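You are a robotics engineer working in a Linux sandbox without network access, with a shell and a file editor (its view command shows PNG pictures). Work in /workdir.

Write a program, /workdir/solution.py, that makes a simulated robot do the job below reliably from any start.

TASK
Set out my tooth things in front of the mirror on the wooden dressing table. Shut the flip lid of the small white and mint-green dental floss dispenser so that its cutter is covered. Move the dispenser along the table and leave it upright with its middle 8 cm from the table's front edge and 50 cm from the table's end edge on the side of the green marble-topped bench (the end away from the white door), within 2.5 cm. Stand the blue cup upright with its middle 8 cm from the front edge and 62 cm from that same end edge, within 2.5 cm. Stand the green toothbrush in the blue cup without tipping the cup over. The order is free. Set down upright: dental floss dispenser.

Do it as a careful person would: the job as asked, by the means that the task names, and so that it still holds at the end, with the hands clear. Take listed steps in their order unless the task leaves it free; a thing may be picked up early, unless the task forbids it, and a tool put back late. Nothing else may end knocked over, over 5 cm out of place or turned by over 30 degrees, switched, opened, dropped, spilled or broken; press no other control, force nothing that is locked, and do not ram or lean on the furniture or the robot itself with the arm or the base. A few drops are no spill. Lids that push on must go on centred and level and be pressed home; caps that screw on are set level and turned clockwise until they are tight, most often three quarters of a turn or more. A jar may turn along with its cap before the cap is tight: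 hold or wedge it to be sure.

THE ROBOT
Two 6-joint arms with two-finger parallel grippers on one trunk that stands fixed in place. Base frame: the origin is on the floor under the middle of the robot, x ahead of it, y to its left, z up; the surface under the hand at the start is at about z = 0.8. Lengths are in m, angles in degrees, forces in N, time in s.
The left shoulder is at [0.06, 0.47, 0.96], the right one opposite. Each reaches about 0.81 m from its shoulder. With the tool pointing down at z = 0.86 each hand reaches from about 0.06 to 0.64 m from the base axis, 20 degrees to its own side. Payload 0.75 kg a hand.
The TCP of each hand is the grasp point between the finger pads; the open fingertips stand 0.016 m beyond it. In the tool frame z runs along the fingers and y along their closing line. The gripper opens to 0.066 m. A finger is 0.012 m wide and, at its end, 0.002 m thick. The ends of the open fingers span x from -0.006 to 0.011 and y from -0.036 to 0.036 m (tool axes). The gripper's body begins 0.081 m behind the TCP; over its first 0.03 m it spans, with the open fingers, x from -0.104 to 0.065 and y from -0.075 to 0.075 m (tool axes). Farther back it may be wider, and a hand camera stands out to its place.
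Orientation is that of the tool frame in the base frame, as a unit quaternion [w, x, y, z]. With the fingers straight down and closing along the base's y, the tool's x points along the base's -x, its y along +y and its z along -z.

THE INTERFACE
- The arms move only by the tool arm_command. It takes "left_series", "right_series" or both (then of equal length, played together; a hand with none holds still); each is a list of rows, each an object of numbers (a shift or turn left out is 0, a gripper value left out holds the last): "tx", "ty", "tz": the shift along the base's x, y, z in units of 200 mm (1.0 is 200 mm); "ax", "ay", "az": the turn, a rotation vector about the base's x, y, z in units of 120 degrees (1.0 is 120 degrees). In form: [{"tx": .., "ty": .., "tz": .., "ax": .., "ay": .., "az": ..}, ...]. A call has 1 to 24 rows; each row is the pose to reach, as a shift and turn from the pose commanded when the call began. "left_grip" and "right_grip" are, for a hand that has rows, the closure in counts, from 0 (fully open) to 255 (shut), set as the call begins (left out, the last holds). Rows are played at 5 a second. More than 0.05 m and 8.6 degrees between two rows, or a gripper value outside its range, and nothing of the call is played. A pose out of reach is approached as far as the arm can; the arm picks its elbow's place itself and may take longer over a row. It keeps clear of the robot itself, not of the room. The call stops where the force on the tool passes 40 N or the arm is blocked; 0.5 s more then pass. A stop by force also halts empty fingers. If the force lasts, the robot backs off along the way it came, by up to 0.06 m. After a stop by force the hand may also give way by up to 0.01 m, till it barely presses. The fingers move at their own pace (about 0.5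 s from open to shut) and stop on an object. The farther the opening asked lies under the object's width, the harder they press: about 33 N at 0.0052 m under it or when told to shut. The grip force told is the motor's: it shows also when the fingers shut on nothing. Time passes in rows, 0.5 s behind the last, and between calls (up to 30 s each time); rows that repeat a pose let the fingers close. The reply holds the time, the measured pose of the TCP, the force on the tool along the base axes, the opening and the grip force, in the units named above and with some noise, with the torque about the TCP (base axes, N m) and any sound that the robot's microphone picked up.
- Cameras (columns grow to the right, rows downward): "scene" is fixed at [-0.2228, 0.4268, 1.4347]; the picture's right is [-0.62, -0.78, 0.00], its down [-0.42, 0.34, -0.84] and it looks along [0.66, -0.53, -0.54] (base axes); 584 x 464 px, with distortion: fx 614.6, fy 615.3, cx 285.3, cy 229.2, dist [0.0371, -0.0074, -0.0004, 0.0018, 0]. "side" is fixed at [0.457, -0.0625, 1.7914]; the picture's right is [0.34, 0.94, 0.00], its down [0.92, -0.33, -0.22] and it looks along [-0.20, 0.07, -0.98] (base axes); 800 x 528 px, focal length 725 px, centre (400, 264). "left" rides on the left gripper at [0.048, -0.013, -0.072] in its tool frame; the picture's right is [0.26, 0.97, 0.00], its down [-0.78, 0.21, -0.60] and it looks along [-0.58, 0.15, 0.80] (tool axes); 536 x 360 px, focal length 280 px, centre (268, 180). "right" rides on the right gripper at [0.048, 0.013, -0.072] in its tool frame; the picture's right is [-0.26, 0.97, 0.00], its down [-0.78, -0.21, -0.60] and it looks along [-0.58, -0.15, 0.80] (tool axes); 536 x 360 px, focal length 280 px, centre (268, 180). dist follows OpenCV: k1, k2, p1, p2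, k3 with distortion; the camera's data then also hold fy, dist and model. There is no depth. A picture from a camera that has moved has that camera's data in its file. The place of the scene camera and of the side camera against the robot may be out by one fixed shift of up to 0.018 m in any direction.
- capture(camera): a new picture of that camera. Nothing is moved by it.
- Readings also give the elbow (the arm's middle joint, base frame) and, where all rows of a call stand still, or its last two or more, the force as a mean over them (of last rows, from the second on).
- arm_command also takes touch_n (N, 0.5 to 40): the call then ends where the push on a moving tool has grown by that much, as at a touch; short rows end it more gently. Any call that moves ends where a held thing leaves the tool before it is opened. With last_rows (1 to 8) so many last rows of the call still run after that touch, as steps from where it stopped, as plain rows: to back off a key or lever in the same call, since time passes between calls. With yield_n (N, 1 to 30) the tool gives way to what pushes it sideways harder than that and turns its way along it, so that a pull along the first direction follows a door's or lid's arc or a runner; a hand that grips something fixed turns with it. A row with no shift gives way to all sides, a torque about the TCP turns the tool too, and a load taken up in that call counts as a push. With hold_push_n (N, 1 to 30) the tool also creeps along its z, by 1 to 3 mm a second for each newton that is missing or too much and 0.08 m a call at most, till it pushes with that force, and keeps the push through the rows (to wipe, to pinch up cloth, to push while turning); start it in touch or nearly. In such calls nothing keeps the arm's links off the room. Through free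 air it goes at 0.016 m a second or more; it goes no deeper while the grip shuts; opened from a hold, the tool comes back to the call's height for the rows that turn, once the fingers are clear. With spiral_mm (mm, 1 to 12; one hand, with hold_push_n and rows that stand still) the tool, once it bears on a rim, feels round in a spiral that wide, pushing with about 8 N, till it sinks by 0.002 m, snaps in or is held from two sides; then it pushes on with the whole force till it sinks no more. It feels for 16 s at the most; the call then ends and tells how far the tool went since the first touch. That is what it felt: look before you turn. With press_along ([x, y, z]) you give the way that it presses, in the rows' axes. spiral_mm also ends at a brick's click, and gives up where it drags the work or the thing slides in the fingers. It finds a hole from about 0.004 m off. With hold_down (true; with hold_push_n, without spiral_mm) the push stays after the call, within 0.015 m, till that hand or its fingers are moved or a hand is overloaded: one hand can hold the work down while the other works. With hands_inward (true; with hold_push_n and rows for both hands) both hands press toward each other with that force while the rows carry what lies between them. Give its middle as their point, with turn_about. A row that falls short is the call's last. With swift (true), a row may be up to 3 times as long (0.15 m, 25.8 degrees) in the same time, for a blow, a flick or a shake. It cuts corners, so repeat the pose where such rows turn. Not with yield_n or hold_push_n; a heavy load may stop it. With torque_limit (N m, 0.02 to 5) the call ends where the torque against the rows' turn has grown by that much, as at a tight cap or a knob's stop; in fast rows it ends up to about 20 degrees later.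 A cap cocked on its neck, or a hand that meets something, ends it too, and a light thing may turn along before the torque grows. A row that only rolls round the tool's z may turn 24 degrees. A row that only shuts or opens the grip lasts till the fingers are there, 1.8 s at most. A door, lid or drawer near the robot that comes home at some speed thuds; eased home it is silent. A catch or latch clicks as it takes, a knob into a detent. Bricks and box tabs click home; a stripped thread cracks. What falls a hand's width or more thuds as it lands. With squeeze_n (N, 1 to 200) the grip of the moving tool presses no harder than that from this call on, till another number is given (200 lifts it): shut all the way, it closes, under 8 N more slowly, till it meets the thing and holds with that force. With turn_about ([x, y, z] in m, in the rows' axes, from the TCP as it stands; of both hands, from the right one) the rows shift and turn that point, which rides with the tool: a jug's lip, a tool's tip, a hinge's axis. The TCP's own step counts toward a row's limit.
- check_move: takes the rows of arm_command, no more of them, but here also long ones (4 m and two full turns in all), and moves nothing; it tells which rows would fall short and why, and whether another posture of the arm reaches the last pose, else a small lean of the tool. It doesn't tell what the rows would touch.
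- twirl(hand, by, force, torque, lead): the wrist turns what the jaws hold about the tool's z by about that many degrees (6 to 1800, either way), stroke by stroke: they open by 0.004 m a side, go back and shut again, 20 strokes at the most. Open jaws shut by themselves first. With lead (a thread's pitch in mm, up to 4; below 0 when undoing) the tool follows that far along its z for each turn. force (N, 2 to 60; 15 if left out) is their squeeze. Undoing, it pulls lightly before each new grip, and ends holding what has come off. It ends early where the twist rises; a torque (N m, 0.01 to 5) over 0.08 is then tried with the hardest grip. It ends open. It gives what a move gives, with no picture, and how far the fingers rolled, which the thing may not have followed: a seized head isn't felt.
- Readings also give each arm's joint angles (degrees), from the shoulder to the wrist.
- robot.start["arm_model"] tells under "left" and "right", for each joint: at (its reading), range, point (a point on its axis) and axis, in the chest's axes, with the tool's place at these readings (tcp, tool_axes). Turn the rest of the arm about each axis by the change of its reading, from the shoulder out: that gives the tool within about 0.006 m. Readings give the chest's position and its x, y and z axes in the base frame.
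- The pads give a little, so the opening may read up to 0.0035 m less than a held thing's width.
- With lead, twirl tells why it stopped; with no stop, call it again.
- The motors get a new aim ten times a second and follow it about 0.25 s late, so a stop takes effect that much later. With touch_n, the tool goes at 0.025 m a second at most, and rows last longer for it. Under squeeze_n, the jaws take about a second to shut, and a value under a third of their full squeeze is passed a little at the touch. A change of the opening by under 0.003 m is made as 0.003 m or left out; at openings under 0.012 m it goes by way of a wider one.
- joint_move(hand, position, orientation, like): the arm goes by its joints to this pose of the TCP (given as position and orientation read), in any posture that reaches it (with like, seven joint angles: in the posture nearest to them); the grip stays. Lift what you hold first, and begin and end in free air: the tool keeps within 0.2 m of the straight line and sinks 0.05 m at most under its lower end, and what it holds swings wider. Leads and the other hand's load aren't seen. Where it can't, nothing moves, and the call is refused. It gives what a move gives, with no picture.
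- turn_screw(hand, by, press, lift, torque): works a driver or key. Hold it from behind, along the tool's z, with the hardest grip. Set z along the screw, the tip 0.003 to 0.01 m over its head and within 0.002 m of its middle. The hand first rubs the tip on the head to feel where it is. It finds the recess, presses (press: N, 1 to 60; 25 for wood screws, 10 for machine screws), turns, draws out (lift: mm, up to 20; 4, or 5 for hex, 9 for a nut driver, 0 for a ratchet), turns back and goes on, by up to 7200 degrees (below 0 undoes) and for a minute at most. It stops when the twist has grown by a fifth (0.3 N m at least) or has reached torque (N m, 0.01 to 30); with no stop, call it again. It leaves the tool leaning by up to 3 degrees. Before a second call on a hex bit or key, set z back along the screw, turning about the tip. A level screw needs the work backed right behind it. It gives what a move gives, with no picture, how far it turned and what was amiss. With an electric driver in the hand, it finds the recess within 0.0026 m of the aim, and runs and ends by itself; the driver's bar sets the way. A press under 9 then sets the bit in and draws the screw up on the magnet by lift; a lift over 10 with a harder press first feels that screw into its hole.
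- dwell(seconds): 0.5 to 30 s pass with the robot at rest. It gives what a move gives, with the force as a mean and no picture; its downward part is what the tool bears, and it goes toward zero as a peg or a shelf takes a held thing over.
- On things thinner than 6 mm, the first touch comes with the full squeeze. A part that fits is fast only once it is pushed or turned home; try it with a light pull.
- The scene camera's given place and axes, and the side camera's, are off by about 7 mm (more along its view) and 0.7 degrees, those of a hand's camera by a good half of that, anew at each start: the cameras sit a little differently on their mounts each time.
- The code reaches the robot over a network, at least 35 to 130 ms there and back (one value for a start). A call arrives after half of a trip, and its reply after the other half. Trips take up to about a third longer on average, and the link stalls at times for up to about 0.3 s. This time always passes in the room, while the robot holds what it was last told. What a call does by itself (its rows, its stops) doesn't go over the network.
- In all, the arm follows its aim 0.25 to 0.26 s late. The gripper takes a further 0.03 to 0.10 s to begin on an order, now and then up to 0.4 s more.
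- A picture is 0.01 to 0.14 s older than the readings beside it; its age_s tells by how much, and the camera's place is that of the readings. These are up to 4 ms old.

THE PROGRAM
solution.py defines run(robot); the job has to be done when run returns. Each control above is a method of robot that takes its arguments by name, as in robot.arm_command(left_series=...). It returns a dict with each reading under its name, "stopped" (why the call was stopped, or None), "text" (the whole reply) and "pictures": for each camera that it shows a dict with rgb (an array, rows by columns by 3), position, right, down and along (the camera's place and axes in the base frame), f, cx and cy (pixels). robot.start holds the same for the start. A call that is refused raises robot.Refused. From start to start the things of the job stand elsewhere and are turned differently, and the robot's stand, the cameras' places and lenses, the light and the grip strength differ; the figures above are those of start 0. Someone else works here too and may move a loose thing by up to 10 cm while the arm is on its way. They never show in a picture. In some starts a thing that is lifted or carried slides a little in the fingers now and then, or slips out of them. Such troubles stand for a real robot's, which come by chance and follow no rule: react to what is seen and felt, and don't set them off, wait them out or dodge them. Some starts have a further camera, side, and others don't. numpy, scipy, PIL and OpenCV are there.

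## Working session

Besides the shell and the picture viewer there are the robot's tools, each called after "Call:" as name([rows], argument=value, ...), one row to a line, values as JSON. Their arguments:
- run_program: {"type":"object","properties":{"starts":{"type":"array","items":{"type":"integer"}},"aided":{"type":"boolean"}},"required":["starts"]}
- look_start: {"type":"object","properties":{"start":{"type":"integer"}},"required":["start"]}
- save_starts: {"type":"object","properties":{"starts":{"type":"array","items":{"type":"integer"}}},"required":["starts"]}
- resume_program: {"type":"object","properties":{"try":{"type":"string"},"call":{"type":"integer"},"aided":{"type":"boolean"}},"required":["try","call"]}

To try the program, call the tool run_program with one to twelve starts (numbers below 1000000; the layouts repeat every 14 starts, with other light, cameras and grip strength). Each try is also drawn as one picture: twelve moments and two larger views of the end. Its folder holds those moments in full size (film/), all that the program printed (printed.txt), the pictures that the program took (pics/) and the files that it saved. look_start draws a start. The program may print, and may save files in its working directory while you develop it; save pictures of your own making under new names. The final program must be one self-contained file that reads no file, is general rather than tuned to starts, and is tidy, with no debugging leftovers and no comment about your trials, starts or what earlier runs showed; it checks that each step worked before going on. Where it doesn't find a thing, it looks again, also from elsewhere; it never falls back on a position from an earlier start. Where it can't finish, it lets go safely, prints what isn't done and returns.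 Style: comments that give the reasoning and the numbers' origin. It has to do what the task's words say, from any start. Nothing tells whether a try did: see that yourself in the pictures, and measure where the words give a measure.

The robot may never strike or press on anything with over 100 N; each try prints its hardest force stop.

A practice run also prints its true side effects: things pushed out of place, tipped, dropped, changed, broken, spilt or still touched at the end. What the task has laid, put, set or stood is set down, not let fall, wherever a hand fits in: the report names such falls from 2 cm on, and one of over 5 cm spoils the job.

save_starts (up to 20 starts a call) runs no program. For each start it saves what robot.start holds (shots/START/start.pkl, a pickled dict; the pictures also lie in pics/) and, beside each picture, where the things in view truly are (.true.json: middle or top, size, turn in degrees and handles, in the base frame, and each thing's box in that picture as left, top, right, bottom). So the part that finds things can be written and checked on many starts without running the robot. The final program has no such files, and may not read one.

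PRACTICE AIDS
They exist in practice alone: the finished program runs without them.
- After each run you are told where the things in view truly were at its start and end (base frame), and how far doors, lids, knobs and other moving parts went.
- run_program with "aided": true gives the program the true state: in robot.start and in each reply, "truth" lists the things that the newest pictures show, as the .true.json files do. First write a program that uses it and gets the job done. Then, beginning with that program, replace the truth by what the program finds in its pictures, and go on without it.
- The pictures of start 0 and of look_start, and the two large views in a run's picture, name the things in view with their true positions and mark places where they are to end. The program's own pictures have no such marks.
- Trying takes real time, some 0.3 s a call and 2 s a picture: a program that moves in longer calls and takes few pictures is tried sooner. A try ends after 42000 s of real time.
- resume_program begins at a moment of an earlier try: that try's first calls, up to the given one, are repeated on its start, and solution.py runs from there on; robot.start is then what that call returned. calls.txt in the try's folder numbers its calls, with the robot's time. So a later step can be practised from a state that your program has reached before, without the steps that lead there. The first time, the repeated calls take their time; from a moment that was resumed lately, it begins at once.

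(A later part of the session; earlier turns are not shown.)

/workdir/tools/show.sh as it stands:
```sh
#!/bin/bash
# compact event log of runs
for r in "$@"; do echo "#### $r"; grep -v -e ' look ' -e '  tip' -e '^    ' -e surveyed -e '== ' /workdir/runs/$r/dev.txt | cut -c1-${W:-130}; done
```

Call:
run_program(starts=[70,80,84,87,89,93], aided=true)

```text
start 70: the program ran to its end; ended at 331 s after 230 calls; force stops 0; side effects: none; picture: runs/020_start70/film.png
truly, at the start (base frame, m): dental floss box lid middle [0.367, 0.019, 0.842], turned to 110.0 degrees (shut 0.0, open 130.0); dental floss box middle [0.382, 0.012, 0.818], turned 66.0 degrees; dressing table top [0.362, -0.06, 0.8], turned -90.0 degrees; rinse cup middle [0.378, -0.079, 0.843], turned -162.0 degrees; toothbrush middle [0.43, 0.141, 0.808], turned 100.0 degrees; curling iron switch middle [0.396, -0.23, 0.841], slid to 0.0 (shut 0.0, open 0.022); mirror face middle [0.623, 0.1, 1.035], turned to 0.0 degrees (shut 0.0, open 40.0); curling iron middle [0.513, -0.23, 0.821], turned 0.0 degrees; nail polish bottle cap middle [0.574, -0.078, 0.855], turned -85.0 degrees; nail polish bottle cap middle [0.574, -0.042, 0.855], turned -82.0 degrees; hair wax jar lid middle [0.4, 0.382, 0.843], turned -91.0 degrees; curling iron clamp middle [0.546, -0.23, 0.844], turned to -0.0 degrees (shut 0.0, open 25.0); hair wax jar middle [0.4, 0.382, 0.823], turned -91.0 degrees; nail polish bottle middle [0.574, -0.078, 0.825], turned -85.0 degrees; nail polish bottle middle [0.574, -0.042, 0.825], turned -82.0 degrees; nail polish bottle cap middle [0.61, -0.078, 0.855], turned -81.0 degrees
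truly, at the end (base frame, m): dental floss box lid middle [0.354, 0.16, 0.842], turned to -0.0 degrees (shut 0.0, open 130.0); dental floss box middle [0.354, 0.16, 0.818], turned -179.0 degrees; dressing table top [0.362, -0.06, 0.8], turned -90.0 degrees; rinse cup middle [0.35, 0.044, 0.843], turned -161.0 degrees; toothbrush middle [0.373, 0.048, 0.889], turned 10.0 degrees; lipstick cap middle [0.36, 0.52, 0.847], turned -94.0 degrees; hair wax jar lid middle [0.4, 0.382, 0.843], turned -91.0 degrees; lipstick cap middle [0.391, 0.521, 0.847], turned -89.0 degrees; lipstick middle [0.36, 0.52, 0.832], turned -94.0 degrees; hair wax jar middle [0.4, 0.382, 0.823], turned -91.0 degrees; lipstick cap middle [0.42, 0.52, 0.847], turned -84.0 degrees; claw hair clip jaw middle [0.396, 0.462, 0.815], turned to -0.0 degrees (shut 0.0, open 38.0); lipstick middle [0.391, 0.521, 0.832], turned -89.0 degrees; hair dryer switch middle [0.393, -0.556, 0.843], slid to -0.0 (shut 0.0, open 0.024); claw hair clip middle [0.416, 0.461, 0.822], turned -92.0 degrees; lipstick middle [0.42, 0.52, 0.832], turned -84.0 degrees
truly, parts that move: dental floss box lid turns from 0 (shut) to 130 (open) degrees: 110 at the start, -0 to 110.1 on the way, -0 at the end; curling iron switch slides from 0 (shut) to 22 (open) mm: 0 at the start, 0 to 0 on the way, 0 at the end; mirror face turns from 0 (shut) to 40 (open) degrees: 0 at the start, 0 to 0 on the way, 0 at the end; curling iron clamp turns from 0 (shut) to 25 (open) degrees: -0 at the start, -0 to -0 on the way, -0 at the end; hair dryer switch slides from 0 (shut) to 24 (open) mm: -0 at the start, -0 to -0 on the way, -0 at the end; lighted mirror dial turns from 0 (shut) to 120 (open) degrees: 0 at the start, 0 to 0 on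 the way, 0 at the end; center dresser drawer slides from 0 (shut) to 328 (open) mm: 0 at the start, 0 to 0 on the way, 0 at the end; heated roller set switch slides from 0 (shut) to 16 (open) mm: 0 at the start, 0 to 0 on the way, 0 at the end
The tooth things are set out.

start 80: the program ran to its end; ended at 399 s after 267 calls; force stops 0; side effects: none; picture: runs/020_start80/film.png
truly, at the start (base frame, m): dental floss box lid middle [0.33, -0.073, 0.842], turned to 110.0 degrees (shut 0.0, open 130.0); dental floss box middle [0.344, -0.082, 0.818], turned 58.0 degrees; dressing table top [0.412, -0.06, 0.8], turned -90.0 degrees; rinse cup middle [0.474, -0.078, 0.843], turned 0.0 degrees; toothbrush middle [0.453, 0.088, 0.808], turned 89.0 degrees; curling iron switch middle [0.446, -0.23, 0.841], slid to 0.0 (shut 0.0, open 0.022); curling iron middle [0.563, -0.23, 0.821], turned 0.0 degrees; curling iron clamp middle [0.596, -0.23, 0.844], turned to -0.0 degrees (shut 0.0, open 25.0); nail polish bottle cap middle [0.624, -0.078, 0.855], turned -85.0 degrees; nail polish bottle cap middle [0.624, -0.042, 0.855], turned -82.0 degrees; hair wax jar lid middle [0.45, 0.382, 0.843], turned -91.0 degrees; curling iron cord middle [0.598, -0.279, 0.809]; mirror face middle [0.673, 0.1, 1.035], turned to 0.0 degrees (shut 0.0, open 40.0); nail polish bottle middle [0.624, -0.078, 0.825], turned -85.0 degrees; nail polish bottle cap middle [0.66, -0.078, 0.855], turned -81.0 degrees; nail polish bottle middle [0.624, -0.042, 0.825], turned -82.0 degrees
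truly, at the end (base frame, m): dental floss box lid middle [0.401, 0.154, 0.842], turned to -0.0 degrees (shut 0.0, open 130.0); dental floss box middle [0.401, 0.154, 0.818], turned 0.0 degrees; dressing table top [0.412, -0.06, 0.8], turned -90.0 degrees; rinse cup middle [0.4, 0.037, 0.843], turned -37.0 degrees; toothbrush middle [0.415, 0.018, 0.889], turned -45.0 degrees; hair wax jar lid middle [0.45, 0.382, 0.843], turned -91.0 degrees; hair wax jar middle [0.45, 0.382, 0.823], turned -91.0 degrees; hair dryer switch middle [0.443, -0.556, 0.843], slid to -0.0 (shut 0.0, open 0.024); curling iron switch middle [0.446, -0.23, 0.841], slid to 0.0 (shut 0.0, open 0.022); hair dryer middle [0.484, -0.502, 0.837], turned -90.0 degrees; curling iron middle [0.563, -0.23, 0.821], turned 0.0 degrees; heated roller middle [0.627, 0.418, 0.861], turned -90.0 degrees; heated roller middle [0.627, 0.374, 0.861], turned -90.0 degrees
truly, parts that move: dental floss box lid turns from 0 (shut) to 130 (open) degrees: 110 at the start, 0 to 110.1 on the way, -0 at the end; curling iron switch slides from 0 (shut) to 22 (open) mm: 0 at the start, 0 to 0 on the way, 0 at the end; curling iron clamp turns from 0 (shut) to 25 (open) degrees: -0 at the start, -0 to -0 on the way, -0 at the end; mirror face turns from 0 (shut) to 40 (open) degrees: 0 at the start, 0 to 0 on the way, 0 at the end; hair dryer switch slides from 0 (shut) to 24 (open) mm: -0 at the start, -0 to -0 on the way, -0 at the end; lighted mirror dial turns from 0 (shut) to 120 (open) degrees: 0 at the start, 0 to 0 on the way, 0 at the end; center dresser drawer slides from 0 (shut) to 328 (open) mm: 0 at the start, 0 to 0 on the way, 0 at the end; heated roller set switch slides from 0 (shut) to 16 (open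) mm: 0 at the start, 0 to 0 on the way, 0 at the end
The tooth things are set out.

start 84: the program ran to its end; ended at 349 s after 236 calls; force stops 0; side effects: none; picture: runs/020_start84/film.png
truly, at the start (base frame, m): dental floss box lid middle [0.367, 0.019, 0.842], turned to 110.0 degrees (shut 0.0, open 130.0); dental floss box middle [0.382, 0.012, 0.818], turned 66.0 degrees; dressing table top [0.362, -0.06, 0.8], turned -90.0 degrees; rinse cup middle [0.378, -0.079, 0.843], turned -162.0 degrees; toothbrush middle [0.43, 0.141, 0.808], turned 100.0 degrees; curling iron switch middle [0.396, -0.23, 0.841], slid to 0.0 (shut 0.0, open 0.022); mirror face middle [0.623, 0.1, 1.035], turned to 0.0 degrees (shut 0.0, open 40.0); hair wax jar lid middle [0.4, 0.382, 0.843], turned -91.0 degrees; hair wax jar middle [0.4, 0.382, 0.823], turned -91.0 degrees; curling iron middle [0.513, -0.23, 0.821], turned 0.0 degrees; lighted mirror dial middle [0.586, 0.1, 0.835], turned to 0.0 degrees (shut 0.0, open 120.0); nail polish bottle cap middle [0.574, -0.078, 0.855], turned -85.0 degrees; nail polish bottle cap middle [0.574, -0.042, 0.855], turned -82.0 degrees; curling iron clamp middle [0.546, -0.23, 0.844], turned to -0.0 degrees (shut 0.0, open 25.0); heated roller set switch middle [0.528, 0.39, 0.841], slid to 0.0 (shut 0.0, open 0.016); nail polish bottle middle [0.574, -0.078, 0.825], turned -85.0 degrees
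truly, at the end (base frame, m): dental floss box lid middle [0.348, 0.156, 0.842], turned to -0.0 degrees (shut 0.0, open 130.0); dental floss box middle [0.348, 0.155, 0.818], turned 179.0 degrees; dressing table top [0.362, -0.06, 0.8], turned -90.0 degrees; rinse cup middle [0.353, 0.04, 0.843], turned -166.0 degrees; toothbrush middle [0.375, 0.045, 0.889], turned 14.0 degrees; lipstick cap middle [0.36, 0.52, 0.847], turned -94.0 degrees; hair wax jar lid middle [0.4, 0.382, 0.843], turned -91.0 degrees; lipstick cap middle [0.39, 0.522, 0.847], turned -89.0 degrees; lipstick middle [0.36, 0.52, 0.832], turned -94.0 degrees; hair wax jar middle [0.4, 0.382, 0.823], turned -91.0 degrees; lipstick cap middle [0.42, 0.52, 0.847], turned -84.0 degrees; claw hair clip jaw middle [0.396, 0.462, 0.815], turned to -0.0 degrees (shut 0.0, open 38.0); hair dryer switch middle [0.393, -0.556, 0.843], slid to -0.0 (shut 0.0, open 0.024); lipstick middle [0.39, 0.522, 0.832], turned -89.0 degrees; claw hair clip middle [0.416, 0.461, 0.822], turned -92.0 degrees; lipstick middle [0.42, 0.52, 0.832], turned -84.0 degrees
truly, parts that move: dental floss box lid turns from 0 (shut) to 130 (open) degrees: 110 at the start, -0 to 110.1 on the way, -0 at the end; curling iron switch slides from 0 (shut) to 22 (open) mm: 0 at the start, 0 to 0 on the way, 0 at the end; mirror face turns from 0 (shut) to 40 (open) degrees: 0 at the start, 0 to 0 on the way, 0 at the end; lighted mirror dial turns from 0 (shut) to 120 (open) degrees: 0 at the start, 0 to 0 on the way, 0 at the end; curling iron clamp turns from 0 (shut) to 25 (open) degrees: -0 at the start, -0 to -0 on the way, -0 at the end; heated roller set switch slides from 0 (shut) to 16 (open) mm: 0 at the start, 0 to 0 on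 the way, 0 at the end; hair dryer switch slides from 0 (shut) to 24 (open) mm: -0 at the start, -0 to -0 on the way, -0 at the end; claw hair clip jaw turns from 0 (shut) to 38 (open) degrees: -0 at the start, -0 to -0 on the way, -0 at the end
The tooth things are set out.

start 87: the program ran to its end; ended at 340 s after 241 calls; force stops 0; side effects: none; picture: runs/020_start87/film.png
truly, at the start (base frame, m): dental floss box lid middle [0.355, -0.041, 0.842], turned to 110.0 degrees (shut 0.0, open 130.0); dental floss box middle [0.339, -0.037, 0.818], turned -106.0 degrees; dressing table top [0.362, -0.11, 0.8], turned -90.0 degrees; rinse cup middle [0.334, -0.15, 0.843], turned 16.0 degrees; toothbrush middle [0.399, 0.064, 0.808], turned -3.0 degrees; curling iron switch middle [0.396, -0.28, 0.841], slid to 0.0 (shut 0.0, open 0.022); mirror face middle [0.623, 0.05, 1.035], turned to 0.0 degrees (shut 0.0, open 40.0); nail polish bottle cap middle [0.574, -0.128, 0.855], turned -85.0 degrees; nail polish bottle cap middle [0.574, -0.092, 0.855], turned -82.0 degrees; curling iron middle [0.513, -0.28, 0.821], turned 0.0 degrees; hair wax jar lid middle [0.4, 0.332, 0.843], turned -91.0 degrees; hair wax jar middle [0.4, 0.332, 0.823], turned -91.0 degrees; nail polish bottle middle [0.574, -0.128, 0.825], turned -85.0 degrees; nail polish bottle middle [0.574, -0.092, 0.825], turned -82.0 degrees; curling iron clamp middle [0.546, -0.28, 0.844], turned to -0.0 degrees (shut 0.0, open 25.0); nail polish bottle cap middle [0.61, -0.128, 0.855], turned -81.0 degrees
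truly, at the end (base frame, m): dental floss box lid middle [0.352, 0.111, 0.842], turned to -0.0 degrees (shut 0.0, open 130.0); dental floss box middle [0.352, 0.11, 0.818], turned -180.0 degrees; dressing table top [0.362, -0.11, 0.8], turned -90.0 degrees; rinse cup middle [0.35, -0.009, 0.843], turned 19.0 degrees; toothbrush middle [0.348, -0.033, 0.889], turned -94.0 degrees; hair wax jar lid middle [0.4, 0.332, 0.843], turned -91.0 degrees; claw hair clip jaw middle [0.396, 0.412, 0.815], turned to -0.0 degrees (shut 0.0, open 38.0); hair wax jar middle [0.4, 0.332, 0.823], turned -91.0 degrees; claw hair clip middle [0.416, 0.411, 0.822], turned -92.0 degrees; curling iron switch middle [0.396, -0.28, 0.841], slid to 0.0 (shut 0.0, open 0.022); hair dryer switch middle [0.393, -0.606, 0.843], slid to -0.0 (shut 0.0, open 0.024); hair dryer middle [0.434, -0.552, 0.837], turned -90.0 degrees; heated roller set switch middle [0.528, 0.34, 0.841], slid to 0.0 (shut 0.0, open 0.016); curling iron middle [0.513, -0.28, 0.821], turned 0.0 degrees; heated roller middle [0.577, 0.412, 0.861], turned -90.0 degrees; heated roller middle [0.577, 0.456, 0.861], turned -90.0 degrees
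truly, parts that move: dental floss box lid turns from 0 (shut) to 130 (open) degrees: 110 at the start, -0 to 110.1 on the way, -0 at the end; curling iron switch slides from 0 (shut) to 22 (open) mm: 0 at the start, 0 to 0 on the way, 0 at the end; mirror face turns from 0 (shut) to 40 (open) degrees: 0 at the start, 0 to 0 on the way, 0 at the end; curling iron clamp turns from 0 (shut) to 25 (open) degrees: -0 at the start, -0 to -0 on the way, -0 at the end; hair dryer switch slides from 0 (shut) to 24 (open) mm: -0 at the start, -0 to -0 on the way, -0 at the end; lighted mirror dial turns from 0 (shut) to 120 (open) degrees: 0 at the start, 0 to 0 on the way, 0 at the end; center dresser drawer slides from 0 (shut) to 328 (open) mm: 0 at the start, 0 to 0 on the way, 0 at the end; heated roller set switch slides from 0 (shut) to 16 (open) mm: 0 at the start, 0 to 0 on the way, 0 at the end
The tooth things are set out.

start 89: the program ran to its end; ended at 844 s after 552 calls; force stops 1, the hardest at 40 N; side effects: none; picture: runs/020_start89/film.png
truly, at the start (base frame, m): dental floss box lid middle [0.371, -0.114, 0.842], turned to 110.0 degrees (shut 0.0, open 130.0); dental floss box middle [0.357, -0.105, 0.818], turned -124.0 degrees; dressing table top [0.362, -0.11, 0.8], turned -90.0 degrees; rinse cup middle [0.44, -0.148, 0.843], turned -110.0 degrees; toothbrush middle [0.438, 0.137, 0.808], turned -85.0 degrees; curling iron switch middle [0.396, -0.28, 0.841], slid to 0.0 (shut 0.0, open 0.022); curling iron middle [0.513, -0.28, 0.821], turned 0.0 degrees; curling iron clamp middle [0.546, -0.28, 0.844], turned to -0.0 degrees (shut 0.0, open 25.0); nail polish bottle cap middle [0.574, -0.128, 0.855], turned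 -85.0 degrees; curling iron cord middle [0.548, -0.329, 0.809]; nail polish bottle cap middle [0.574, -0.092, 0.855], turned -82.0 degrees; mirror face middle [0.623, 0.05, 1.035], turned to 0.0 degrees (shut 0.0, open 40.0); nail polish bottle middle [0.574, -0.128, 0.825], turned -85.0 degrees; hair wax jar lid middle [0.4, 0.332, 0.843], turned -91.0 degrees; nail polish bottle cap middle [0.61, -0.128, 0.855], turned -81.0 degrees; nail polish bottle middle [0.574, -0.092, 0.825], turned -82.0 degrees
truly, at the end (base frame, m): dental floss box lid middle [0.354, 0.099, 0.842], turned to -0.0 degrees (shut 0.0, open 130.0); dental floss box middle [0.354, 0.099, 0.818], turned -165.0 degrees; dressing table top [0.362, -0.11, 0.8], turned -90.0 degrees; rinse cup middle [0.352, -0.02, 0.843], turned -99.0 degrees; toothbrush middle [0.342, -0.042, 0.889], turned -117.0 degrees; lipstick cap middle [0.36, 0.47, 0.847], turned -94.0 degrees; lipstick cap middle [0.391, 0.471, 0.847], turned -89.0 degrees; lipstick middle [0.36, 0.47, 0.832], turned -94.0 degrees; lipstick cap middle [0.42, 0.47, 0.847], turned -84.0 degrees; hair wax jar lid middle [0.4, 0.332, 0.843], turned -91.0 degrees; lipstick middle [0.391, 0.471, 0.832], turned -89.0 degrees; claw hair clip jaw middle [0.396, 0.412, 0.815], turned to -0.0 degrees (shut 0.0, open 38.0); lipstick middle [0.42, 0.47, 0.832], turned -84.0 degrees; hair wax jar middle [0.4, 0.332, 0.823], turned -91.0 degrees; claw hair clip middle [0.416, 0.411, 0.822], turned -92.0 degrees; curling iron switch middle [0.396, -0.28, 0.841], slid to 0.0 (shut 0.0, open 0.022)
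truly, parts that move: dental floss box lid turns from 0 (shut) to 130 (open) degrees: 110 at the start, -0 to 110.1 on the way, -0 at the end; curling iron switch slides from 0 (shut) to 22 (open) mm: 0 at the start, 0 to 0 on the way, 0 at the end; curling iron clamp turns from 0 (shut) to 25 (open) degrees: -0 at the start, -0 to -0 on the way, -0 at the end; mirror face turns from 0 (shut) to 40 (open) degrees: 0 at the start, 0 to 0 on the way, 0 at the end; hair dryer switch slides from 0 (shut) to 24 (open) mm: -0 at the start, -0 to -0 on the way, -0 at the end; lighted mirror dial turns from 0 (shut) to 120 (open) degrees: 0 at the start, 0 to 0 on the way, 0 at the end; center dresser drawer slides from 0 (shut) to 328 (open) mm: 0 at the start, 0 to 0 on the way, 0 at the end; heated roller set switch slides from 0 (shut) to 16 (open) mm: 0 at the start, 0 to 0 on the way, 0 at the end
Looking again: the table's edge cannot be made out.
Looking again: there is no safe way to move the dispenser.
Looking again: the dispenser is not where it was.
Looking again: the dispenser is not where it was.
Looking again: the dispenser is not where it was.
Looking again: the dispenser is not where it was.
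Looking again: the dispenser is not where it was.
Looking again: the left arm was stopped: stopped in row 1 (left hand): the force on the tool passed its limit at 40 N (the readings are from after the stop); the commanded pose is now the measured one.
Looking again: the dispenser is not where it was.
Looking again: the dispenser is not where it was.
Looking again: the dispenser is not where it was.
Looking again: the dispenser is not where it was.
Looking again: the dispenser is not where it was.
The tooth things are set out.

start 93: the program ran to its end; ended at 456 s after 309 calls; force stops 0; side effects: none; picture: runs/020_start93/film.png
truly, at the start (base frame, m): dental floss box lid middle [0.387, -0.12, 0.842], turned to 110.0 degrees (shut 0.0, open 130.0); dental floss box middle [0.38, -0.105, 0.818], turned -154.0 degrees; dressing table top [0.362, -0.06, 0.8], turned -90.0 degrees; rinse cup middle [0.431, 0.034, 0.843], turned -23.0 degrees; toothbrush middle [0.441, 0.12, 0.808], turned -180.0 degrees; curling iron switch middle [0.396, -0.23, 0.841], slid to 0.0 (shut 0.0, open 0.022); mirror face middle [0.623, 0.1, 1.035], turned to 0.0 degrees (shut 0.0, open 40.0); hair wax jar lid middle [0.4, 0.382, 0.843], turned -91.0 degrees; hair wax jar middle [0.4, 0.382, 0.823], turned -91.0 degrees; curling iron middle [0.513, -0.23, 0.821], turned 0.0 degrees; lighted mirror dial middle [0.586, 0.1, 0.835], turned to 0.0 degrees (shut 0.0, open 120.0); curling iron clamp middle [0.546, -0.23, 0.844], turned to -0.0 degrees (shut 0.0, open 25.0); nail polish bottle cap middle [0.574, -0.078, 0.855], turned -85.0 degrees; nail polish bottle cap middle [0.574, -0.042, 0.855], turned -82.0 degrees; heated roller set switch middle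 [0.528, 0.39, 0.841], slid to 0.0 (shut 0.0, open 0.016); heated roller middle [0.577, 0.374, 0.861], turned -90.0 degrees
truly, at the end (base frame, m): dental floss box lid middle [0.355, 0.152, 0.842], turned to -0.0 degrees (shut 0.0, open 130.0); dental floss box middle [0.355, 0.152, 0.818], turned -179.0 degrees; dressing table top [0.362, -0.06, 0.8], turned -90.0 degrees; rinse cup middle [0.356, 0.033, 0.843], turned -24.0 degrees; toothbrush middle [0.344, 0.012, 0.889], turned -119.0 degrees; lipstick cap middle [0.36, 0.52, 0.847], turned -94.0 degrees; hair wax jar lid middle [0.4, 0.382, 0.843], turned -91.0 degrees; lipstick cap middle [0.391, 0.521, 0.847], turned -89.0 degrees; lipstick middle [0.36, 0.52, 0.832], turned -94.0 degrees; lipstick cap middle [0.42, 0.52, 0.847], turned -84.0 degrees; hair wax jar middle [0.4, 0.382, 0.823], turned -91.0 degrees; hair dryer switch middle [0.393, -0.556, 0.843], slid to -0.0 (shut 0.0, open 0.024); claw hair clip jaw middle [0.396, 0.462, 0.815], turned to -0.0 degrees (shut 0.0, open 38.0); lipstick middle [0.391, 0.521, 0.832], turned -89.0 degrees; claw hair clip middle [0.416, 0.461, 0.822], turned -92.0 degrees; lipstick middle [0.42, 0.52, 0.832], turned -84.0 degrees
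truly, parts that move: dental floss box lid turns from 0 (shut) to 130 (open) degrees: 110 at the start, -0 to 110.1 on the way, -0 at the end; curling iron switch slides from 0 (shut) to 22 (open) mm: 0 at the start, 0 to 0 on the way, 0 at the end; mirror face turns from 0 (shut) to 40 (open) degrees: 0 at the start, 0 to 0 on the way, 0 at the end; lighted mirror dial turns from 0 (shut) to 120 (open) degrees: 0 at the start, 0 to 0 on the way, 0 at the end; curling iron clamp turns from 0 (shut) to 25 (open) degrees: -0 at the start, -0 to -0 on the way, -0 at the end; heated roller set switch slides from 0 (shut) to 16 (open) mm: 0 at the start, 0 to 0 on the way, 0 at the end; hair dryer switch slides from 0 (shut) to 24 (open) mm: -0 at the start, -0 to -0 on the way, -0 at the end; center dresser drawer slides from 0 (shut) to 328 (open) mm: 0 at the start, 0 to 0 on the way, 0 at the end
Looking again: the brush is not where it was.
The tooth things are set out.
```

```bash
cd /workdir; W=140 bash tools/show.sh 020_start89 | grep -v -e 'standing False 0.0' -e NONE | cut -c1-140 | head -60; python3 tools/slips.py $(ls runs | grep ^020); grep -h true_grasp runs/020_*/dev.txt | cut -c1-120
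```

```text
#### 020_start89
[55] edge 0.27400000000000013 51.925702929496765
[55] edge 0.6100000000000002 3.890361785888672
[55] TROUBLE the table's edge cannot be made out
[113] edge 0.27200000000000013 59.224283546209335
[113] edge 0.5960000000000002 21.83502423763275
[113] plan dispenser 1s right head 145 tilt 0 to [ 332.0    0.0  818.0    0.0] lift 14
[126] grip right dispenser gap 0.0389 err [ 0.2 -0.2  0.7]
[154] grip right dispenser gap 0.0389 err [-0.5 -0.5  0.6]
[191] TROUBLE there is no safe way to move the dispenser
[202] plan dispenser 2s right head 76 tilt 45 to [ 352.0   96.0  818.0 -165.0] lift 28
[213] grip right dispenser gap 0.0389 err [ 0.4  0.3  1.0]
[246] grip left dispenser gap 0.0389 err [ 0.5 -1.2  0.2]
[266] HEARD click
[276] plan cup 0s right head 20 tilt 4 to [352.0 -24.0 800.0   0.0] lift 14
[293] grip right cup gap 0.0032 err [ 0.3  0.4  1.5]
[304] plan brush 2s left head 4 tilt 0 to [ 340.6  -42.9  895.4 -120.0] lift None
[315] TROUBLE the dispenser is not where it was
[317] plan dispenser 1s left head -77 tilt 0 to [ 352.0   96.0  818.0 -165.0] lift 14
[326] TROUBLE the dispenser is not where it was
[328] plan brush 2s left head 94 tilt 15 to [350.9 -46.0 895.4 -90.0] lift None
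[337] TROUBLE the dispenser is not where it was
[339] plan dispenser 1s left head -77 tilt 15 to [ 352.0   96.0  818.0 -165.0] lift 14
[347] TROUBLE the dispenser is not where it was
[349] plan dispenser 1s left head -75 tilt 15 to [ 352.0   96.0  818.0   15.0] lift 14
[360] grip left dispenser gap 0.0389 err [ 1.0 -0.8 -0.2]
[371] plan brush 1s left head 4 tilt 0 to [ 340.4  -43.4  895.4 -120.0] lift None
[379] TROUBLE the dispenser is not where it was
[381] plan brush 1s left head 4 tilt 0 to [ 340.4  -43.3  895.4 -120.0] lift None
[391] STOPPED stopped in row 1 (left hand): the force on the tool passed its limit at 40 N (the readings are from after the stop); the comma
[391] TROUBLE the left arm was stopped: stopped in row 1 (left hand): the force on the tool passed its limit at 40 N (the readings are from 
[393] plan brush 2s left head 4 tilt 0 to [ 340.4  -43.1  895.4 -120.0] lift None
[407] grip left brush gap 0.0101 err [-3.5  0.4 -7.5]
[411] true_grasp [-2.0  8.0  1.0  1.0  0.7]  [] dist 0.27 mid off [-5.5 -4.0  6.4]
[438] standing True 1.0 [0.342, -0.042, 0.889] -117.0 60
[438] plan dispenser 1s left head -76 tilt 15 to [ 352.0   96.0  818.0 -165.0] lift 14
[446] TROUBLE the dispenser is not where it was
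[462] standing True 1.0 [0.342, -0.042, 0.889] -117.0 60
[462] plan dispenser 1s left head -79 tilt 15 to [ 352.0   96.0  818.0   15.0] lift 14
[470] TROUBLE the dispenser is not where it was
[477] plan dispenser 1s left head -75 tilt 15 to [ 352.0   96.0  818.0   15.0] lift 14
[482] TROUBLE the dispenser is not where it was
[492] plan dispenser 1s left head -76 tilt 0 to [ 352.0   96.0  818.0   15.0] lift 14
[497] TROUBLE the dispenser is not where it was
[499] plan dispenser 1s left head -75 tilt 15 to [ 352.0   96.0  818.0 -165.0] lift 14
[503] TROUBLE the dispenser is not where it was
[513] plan dispenser 1s left head -76 tilt 0 to [ 352.0   96.0  818.0 -165.0] lift 14
[526] grip left dispenser gap 0.0389 err [-0.0  0.9  1.9]
[550] standing True 1.0 [0.342, -0.042, 0.889] -117.0 60
[552] END []
020_start70 [200-204] brush in left moved [-4.  1.  3.] tilt 0
020_start80 [173-177] cup in right moved [8. 3. 4.] tilt 10.0; [244-245] brush shifted [40. 15.  7.]; [251-252] brush shifted [-13.  -9.   0.]
020_start84 
020_start87 [93-94] brush shifted [ 34. -47.   0.]
020_start89 [126-130] dispenser in right moved [8. 5. 0.] tilt 2.0; [154-180] dispenser in right moved [ 1. -1. -4.] tilt 53.0; [213-215] dispenser in right moved [-2.  5.  0.] tilt 89.0; [361-362] dispenser shifted [  3. -13.  15.]; [364-365] dispenser shifted [ 1.  0. -8.]; [391] STOP stopped in row 1 (left hand): the force on the tool passed i; [408-409] cup shifted [ -8. -17.   0.]; [413-414] cup shifted [ 8. 17.  1.]; [407-419] brush in left moved [-10.   1.  -3.] tilt 0
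020_start93 [144-150] dispenser in left moved [-3.  2.  5.] tilt 3.0; [189-190] brush shifted [-50. -15.   0.]; [191-192] brush shifted [-8. -3.  0.]; [254-255] brush shifted [ 76. 102.   5.]; [277-286] brush in left moved [-1. -1.  5.] tilt 0
[205] true_grasp [-2.0  0.0  1.0  1.0  0.9]  ['cup'] dist 0.33 mid off [ 4.2  4.9  4.6]
[210] true_grasp [ 0.0  0.0  1.0  1.0  1.0]  ['cup'] dist 0.23 mid off [-3.8 -1.4 -0.3]
[211] true_grasp [ 0.0  0.0  1.0  1.0  1.0]  ['cup'] dist 0.33 mid off [ 4.9  3.9 -1.2]
[214] true_grasp [-2.0  0.0  1.0  1.0  0.9]  ['cup', 'dispenser'] dist 0.23 mid off [ 5.6 -3.7  0.4]
[411] true_grasp [-2.0  8.0  1.0  1.0  0.7]  [] dist 0.27 mid off [-5.5 -4.0  6.4]
[281] true_grasp [-6.0  0.0  1.0  1.0  0.8] changed ['cup'] dist 0.23 mid off [ 1.3  0.4  2.8]
```

```bash
cd /workdir; ls; ls runs | tail -20; wc -l src/*; cat tools/mk.sh tools/final.sh
```

```text
dev
pics
runs
shots
solution.py
src
start0
tools
view
017_start69
017_start71
018_start72
018_start73
018_start74
018_start76
018_start79
018_start82
018_start85
018_start91
019_start70
019_start75
019_start78
019_start80
020_start70
020_start80
020_start84
020_start87
020_start89
020_start93
  102 src/a_head.py
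   65 src/b_shapes.py
  163 src/c_arm.py
  201 src/d_view.py
  217 src/e_world.py
   43 src/f_table.py
  186 src/g_plan.py
  455 src/h_job.py
 1432 total
#!/bin/bash
cd /workdir; cat src/[a-h]_*.py dev/hook.py > solution.py; python3 -m pyflakes solution.py 2>/dev/null | grep -v redefinition; python3 -c "compile(open('solution.py').read(),'s','exec')"
#!/bin/bash
cd /workdir; cat src/[a-h]_*.py | grep -v '#DEV' > solution.py; python3 -m pyflakes solution.py; python3 -c "compile(open('solution.py').read(),'s','exec')"; wc solution.py
```

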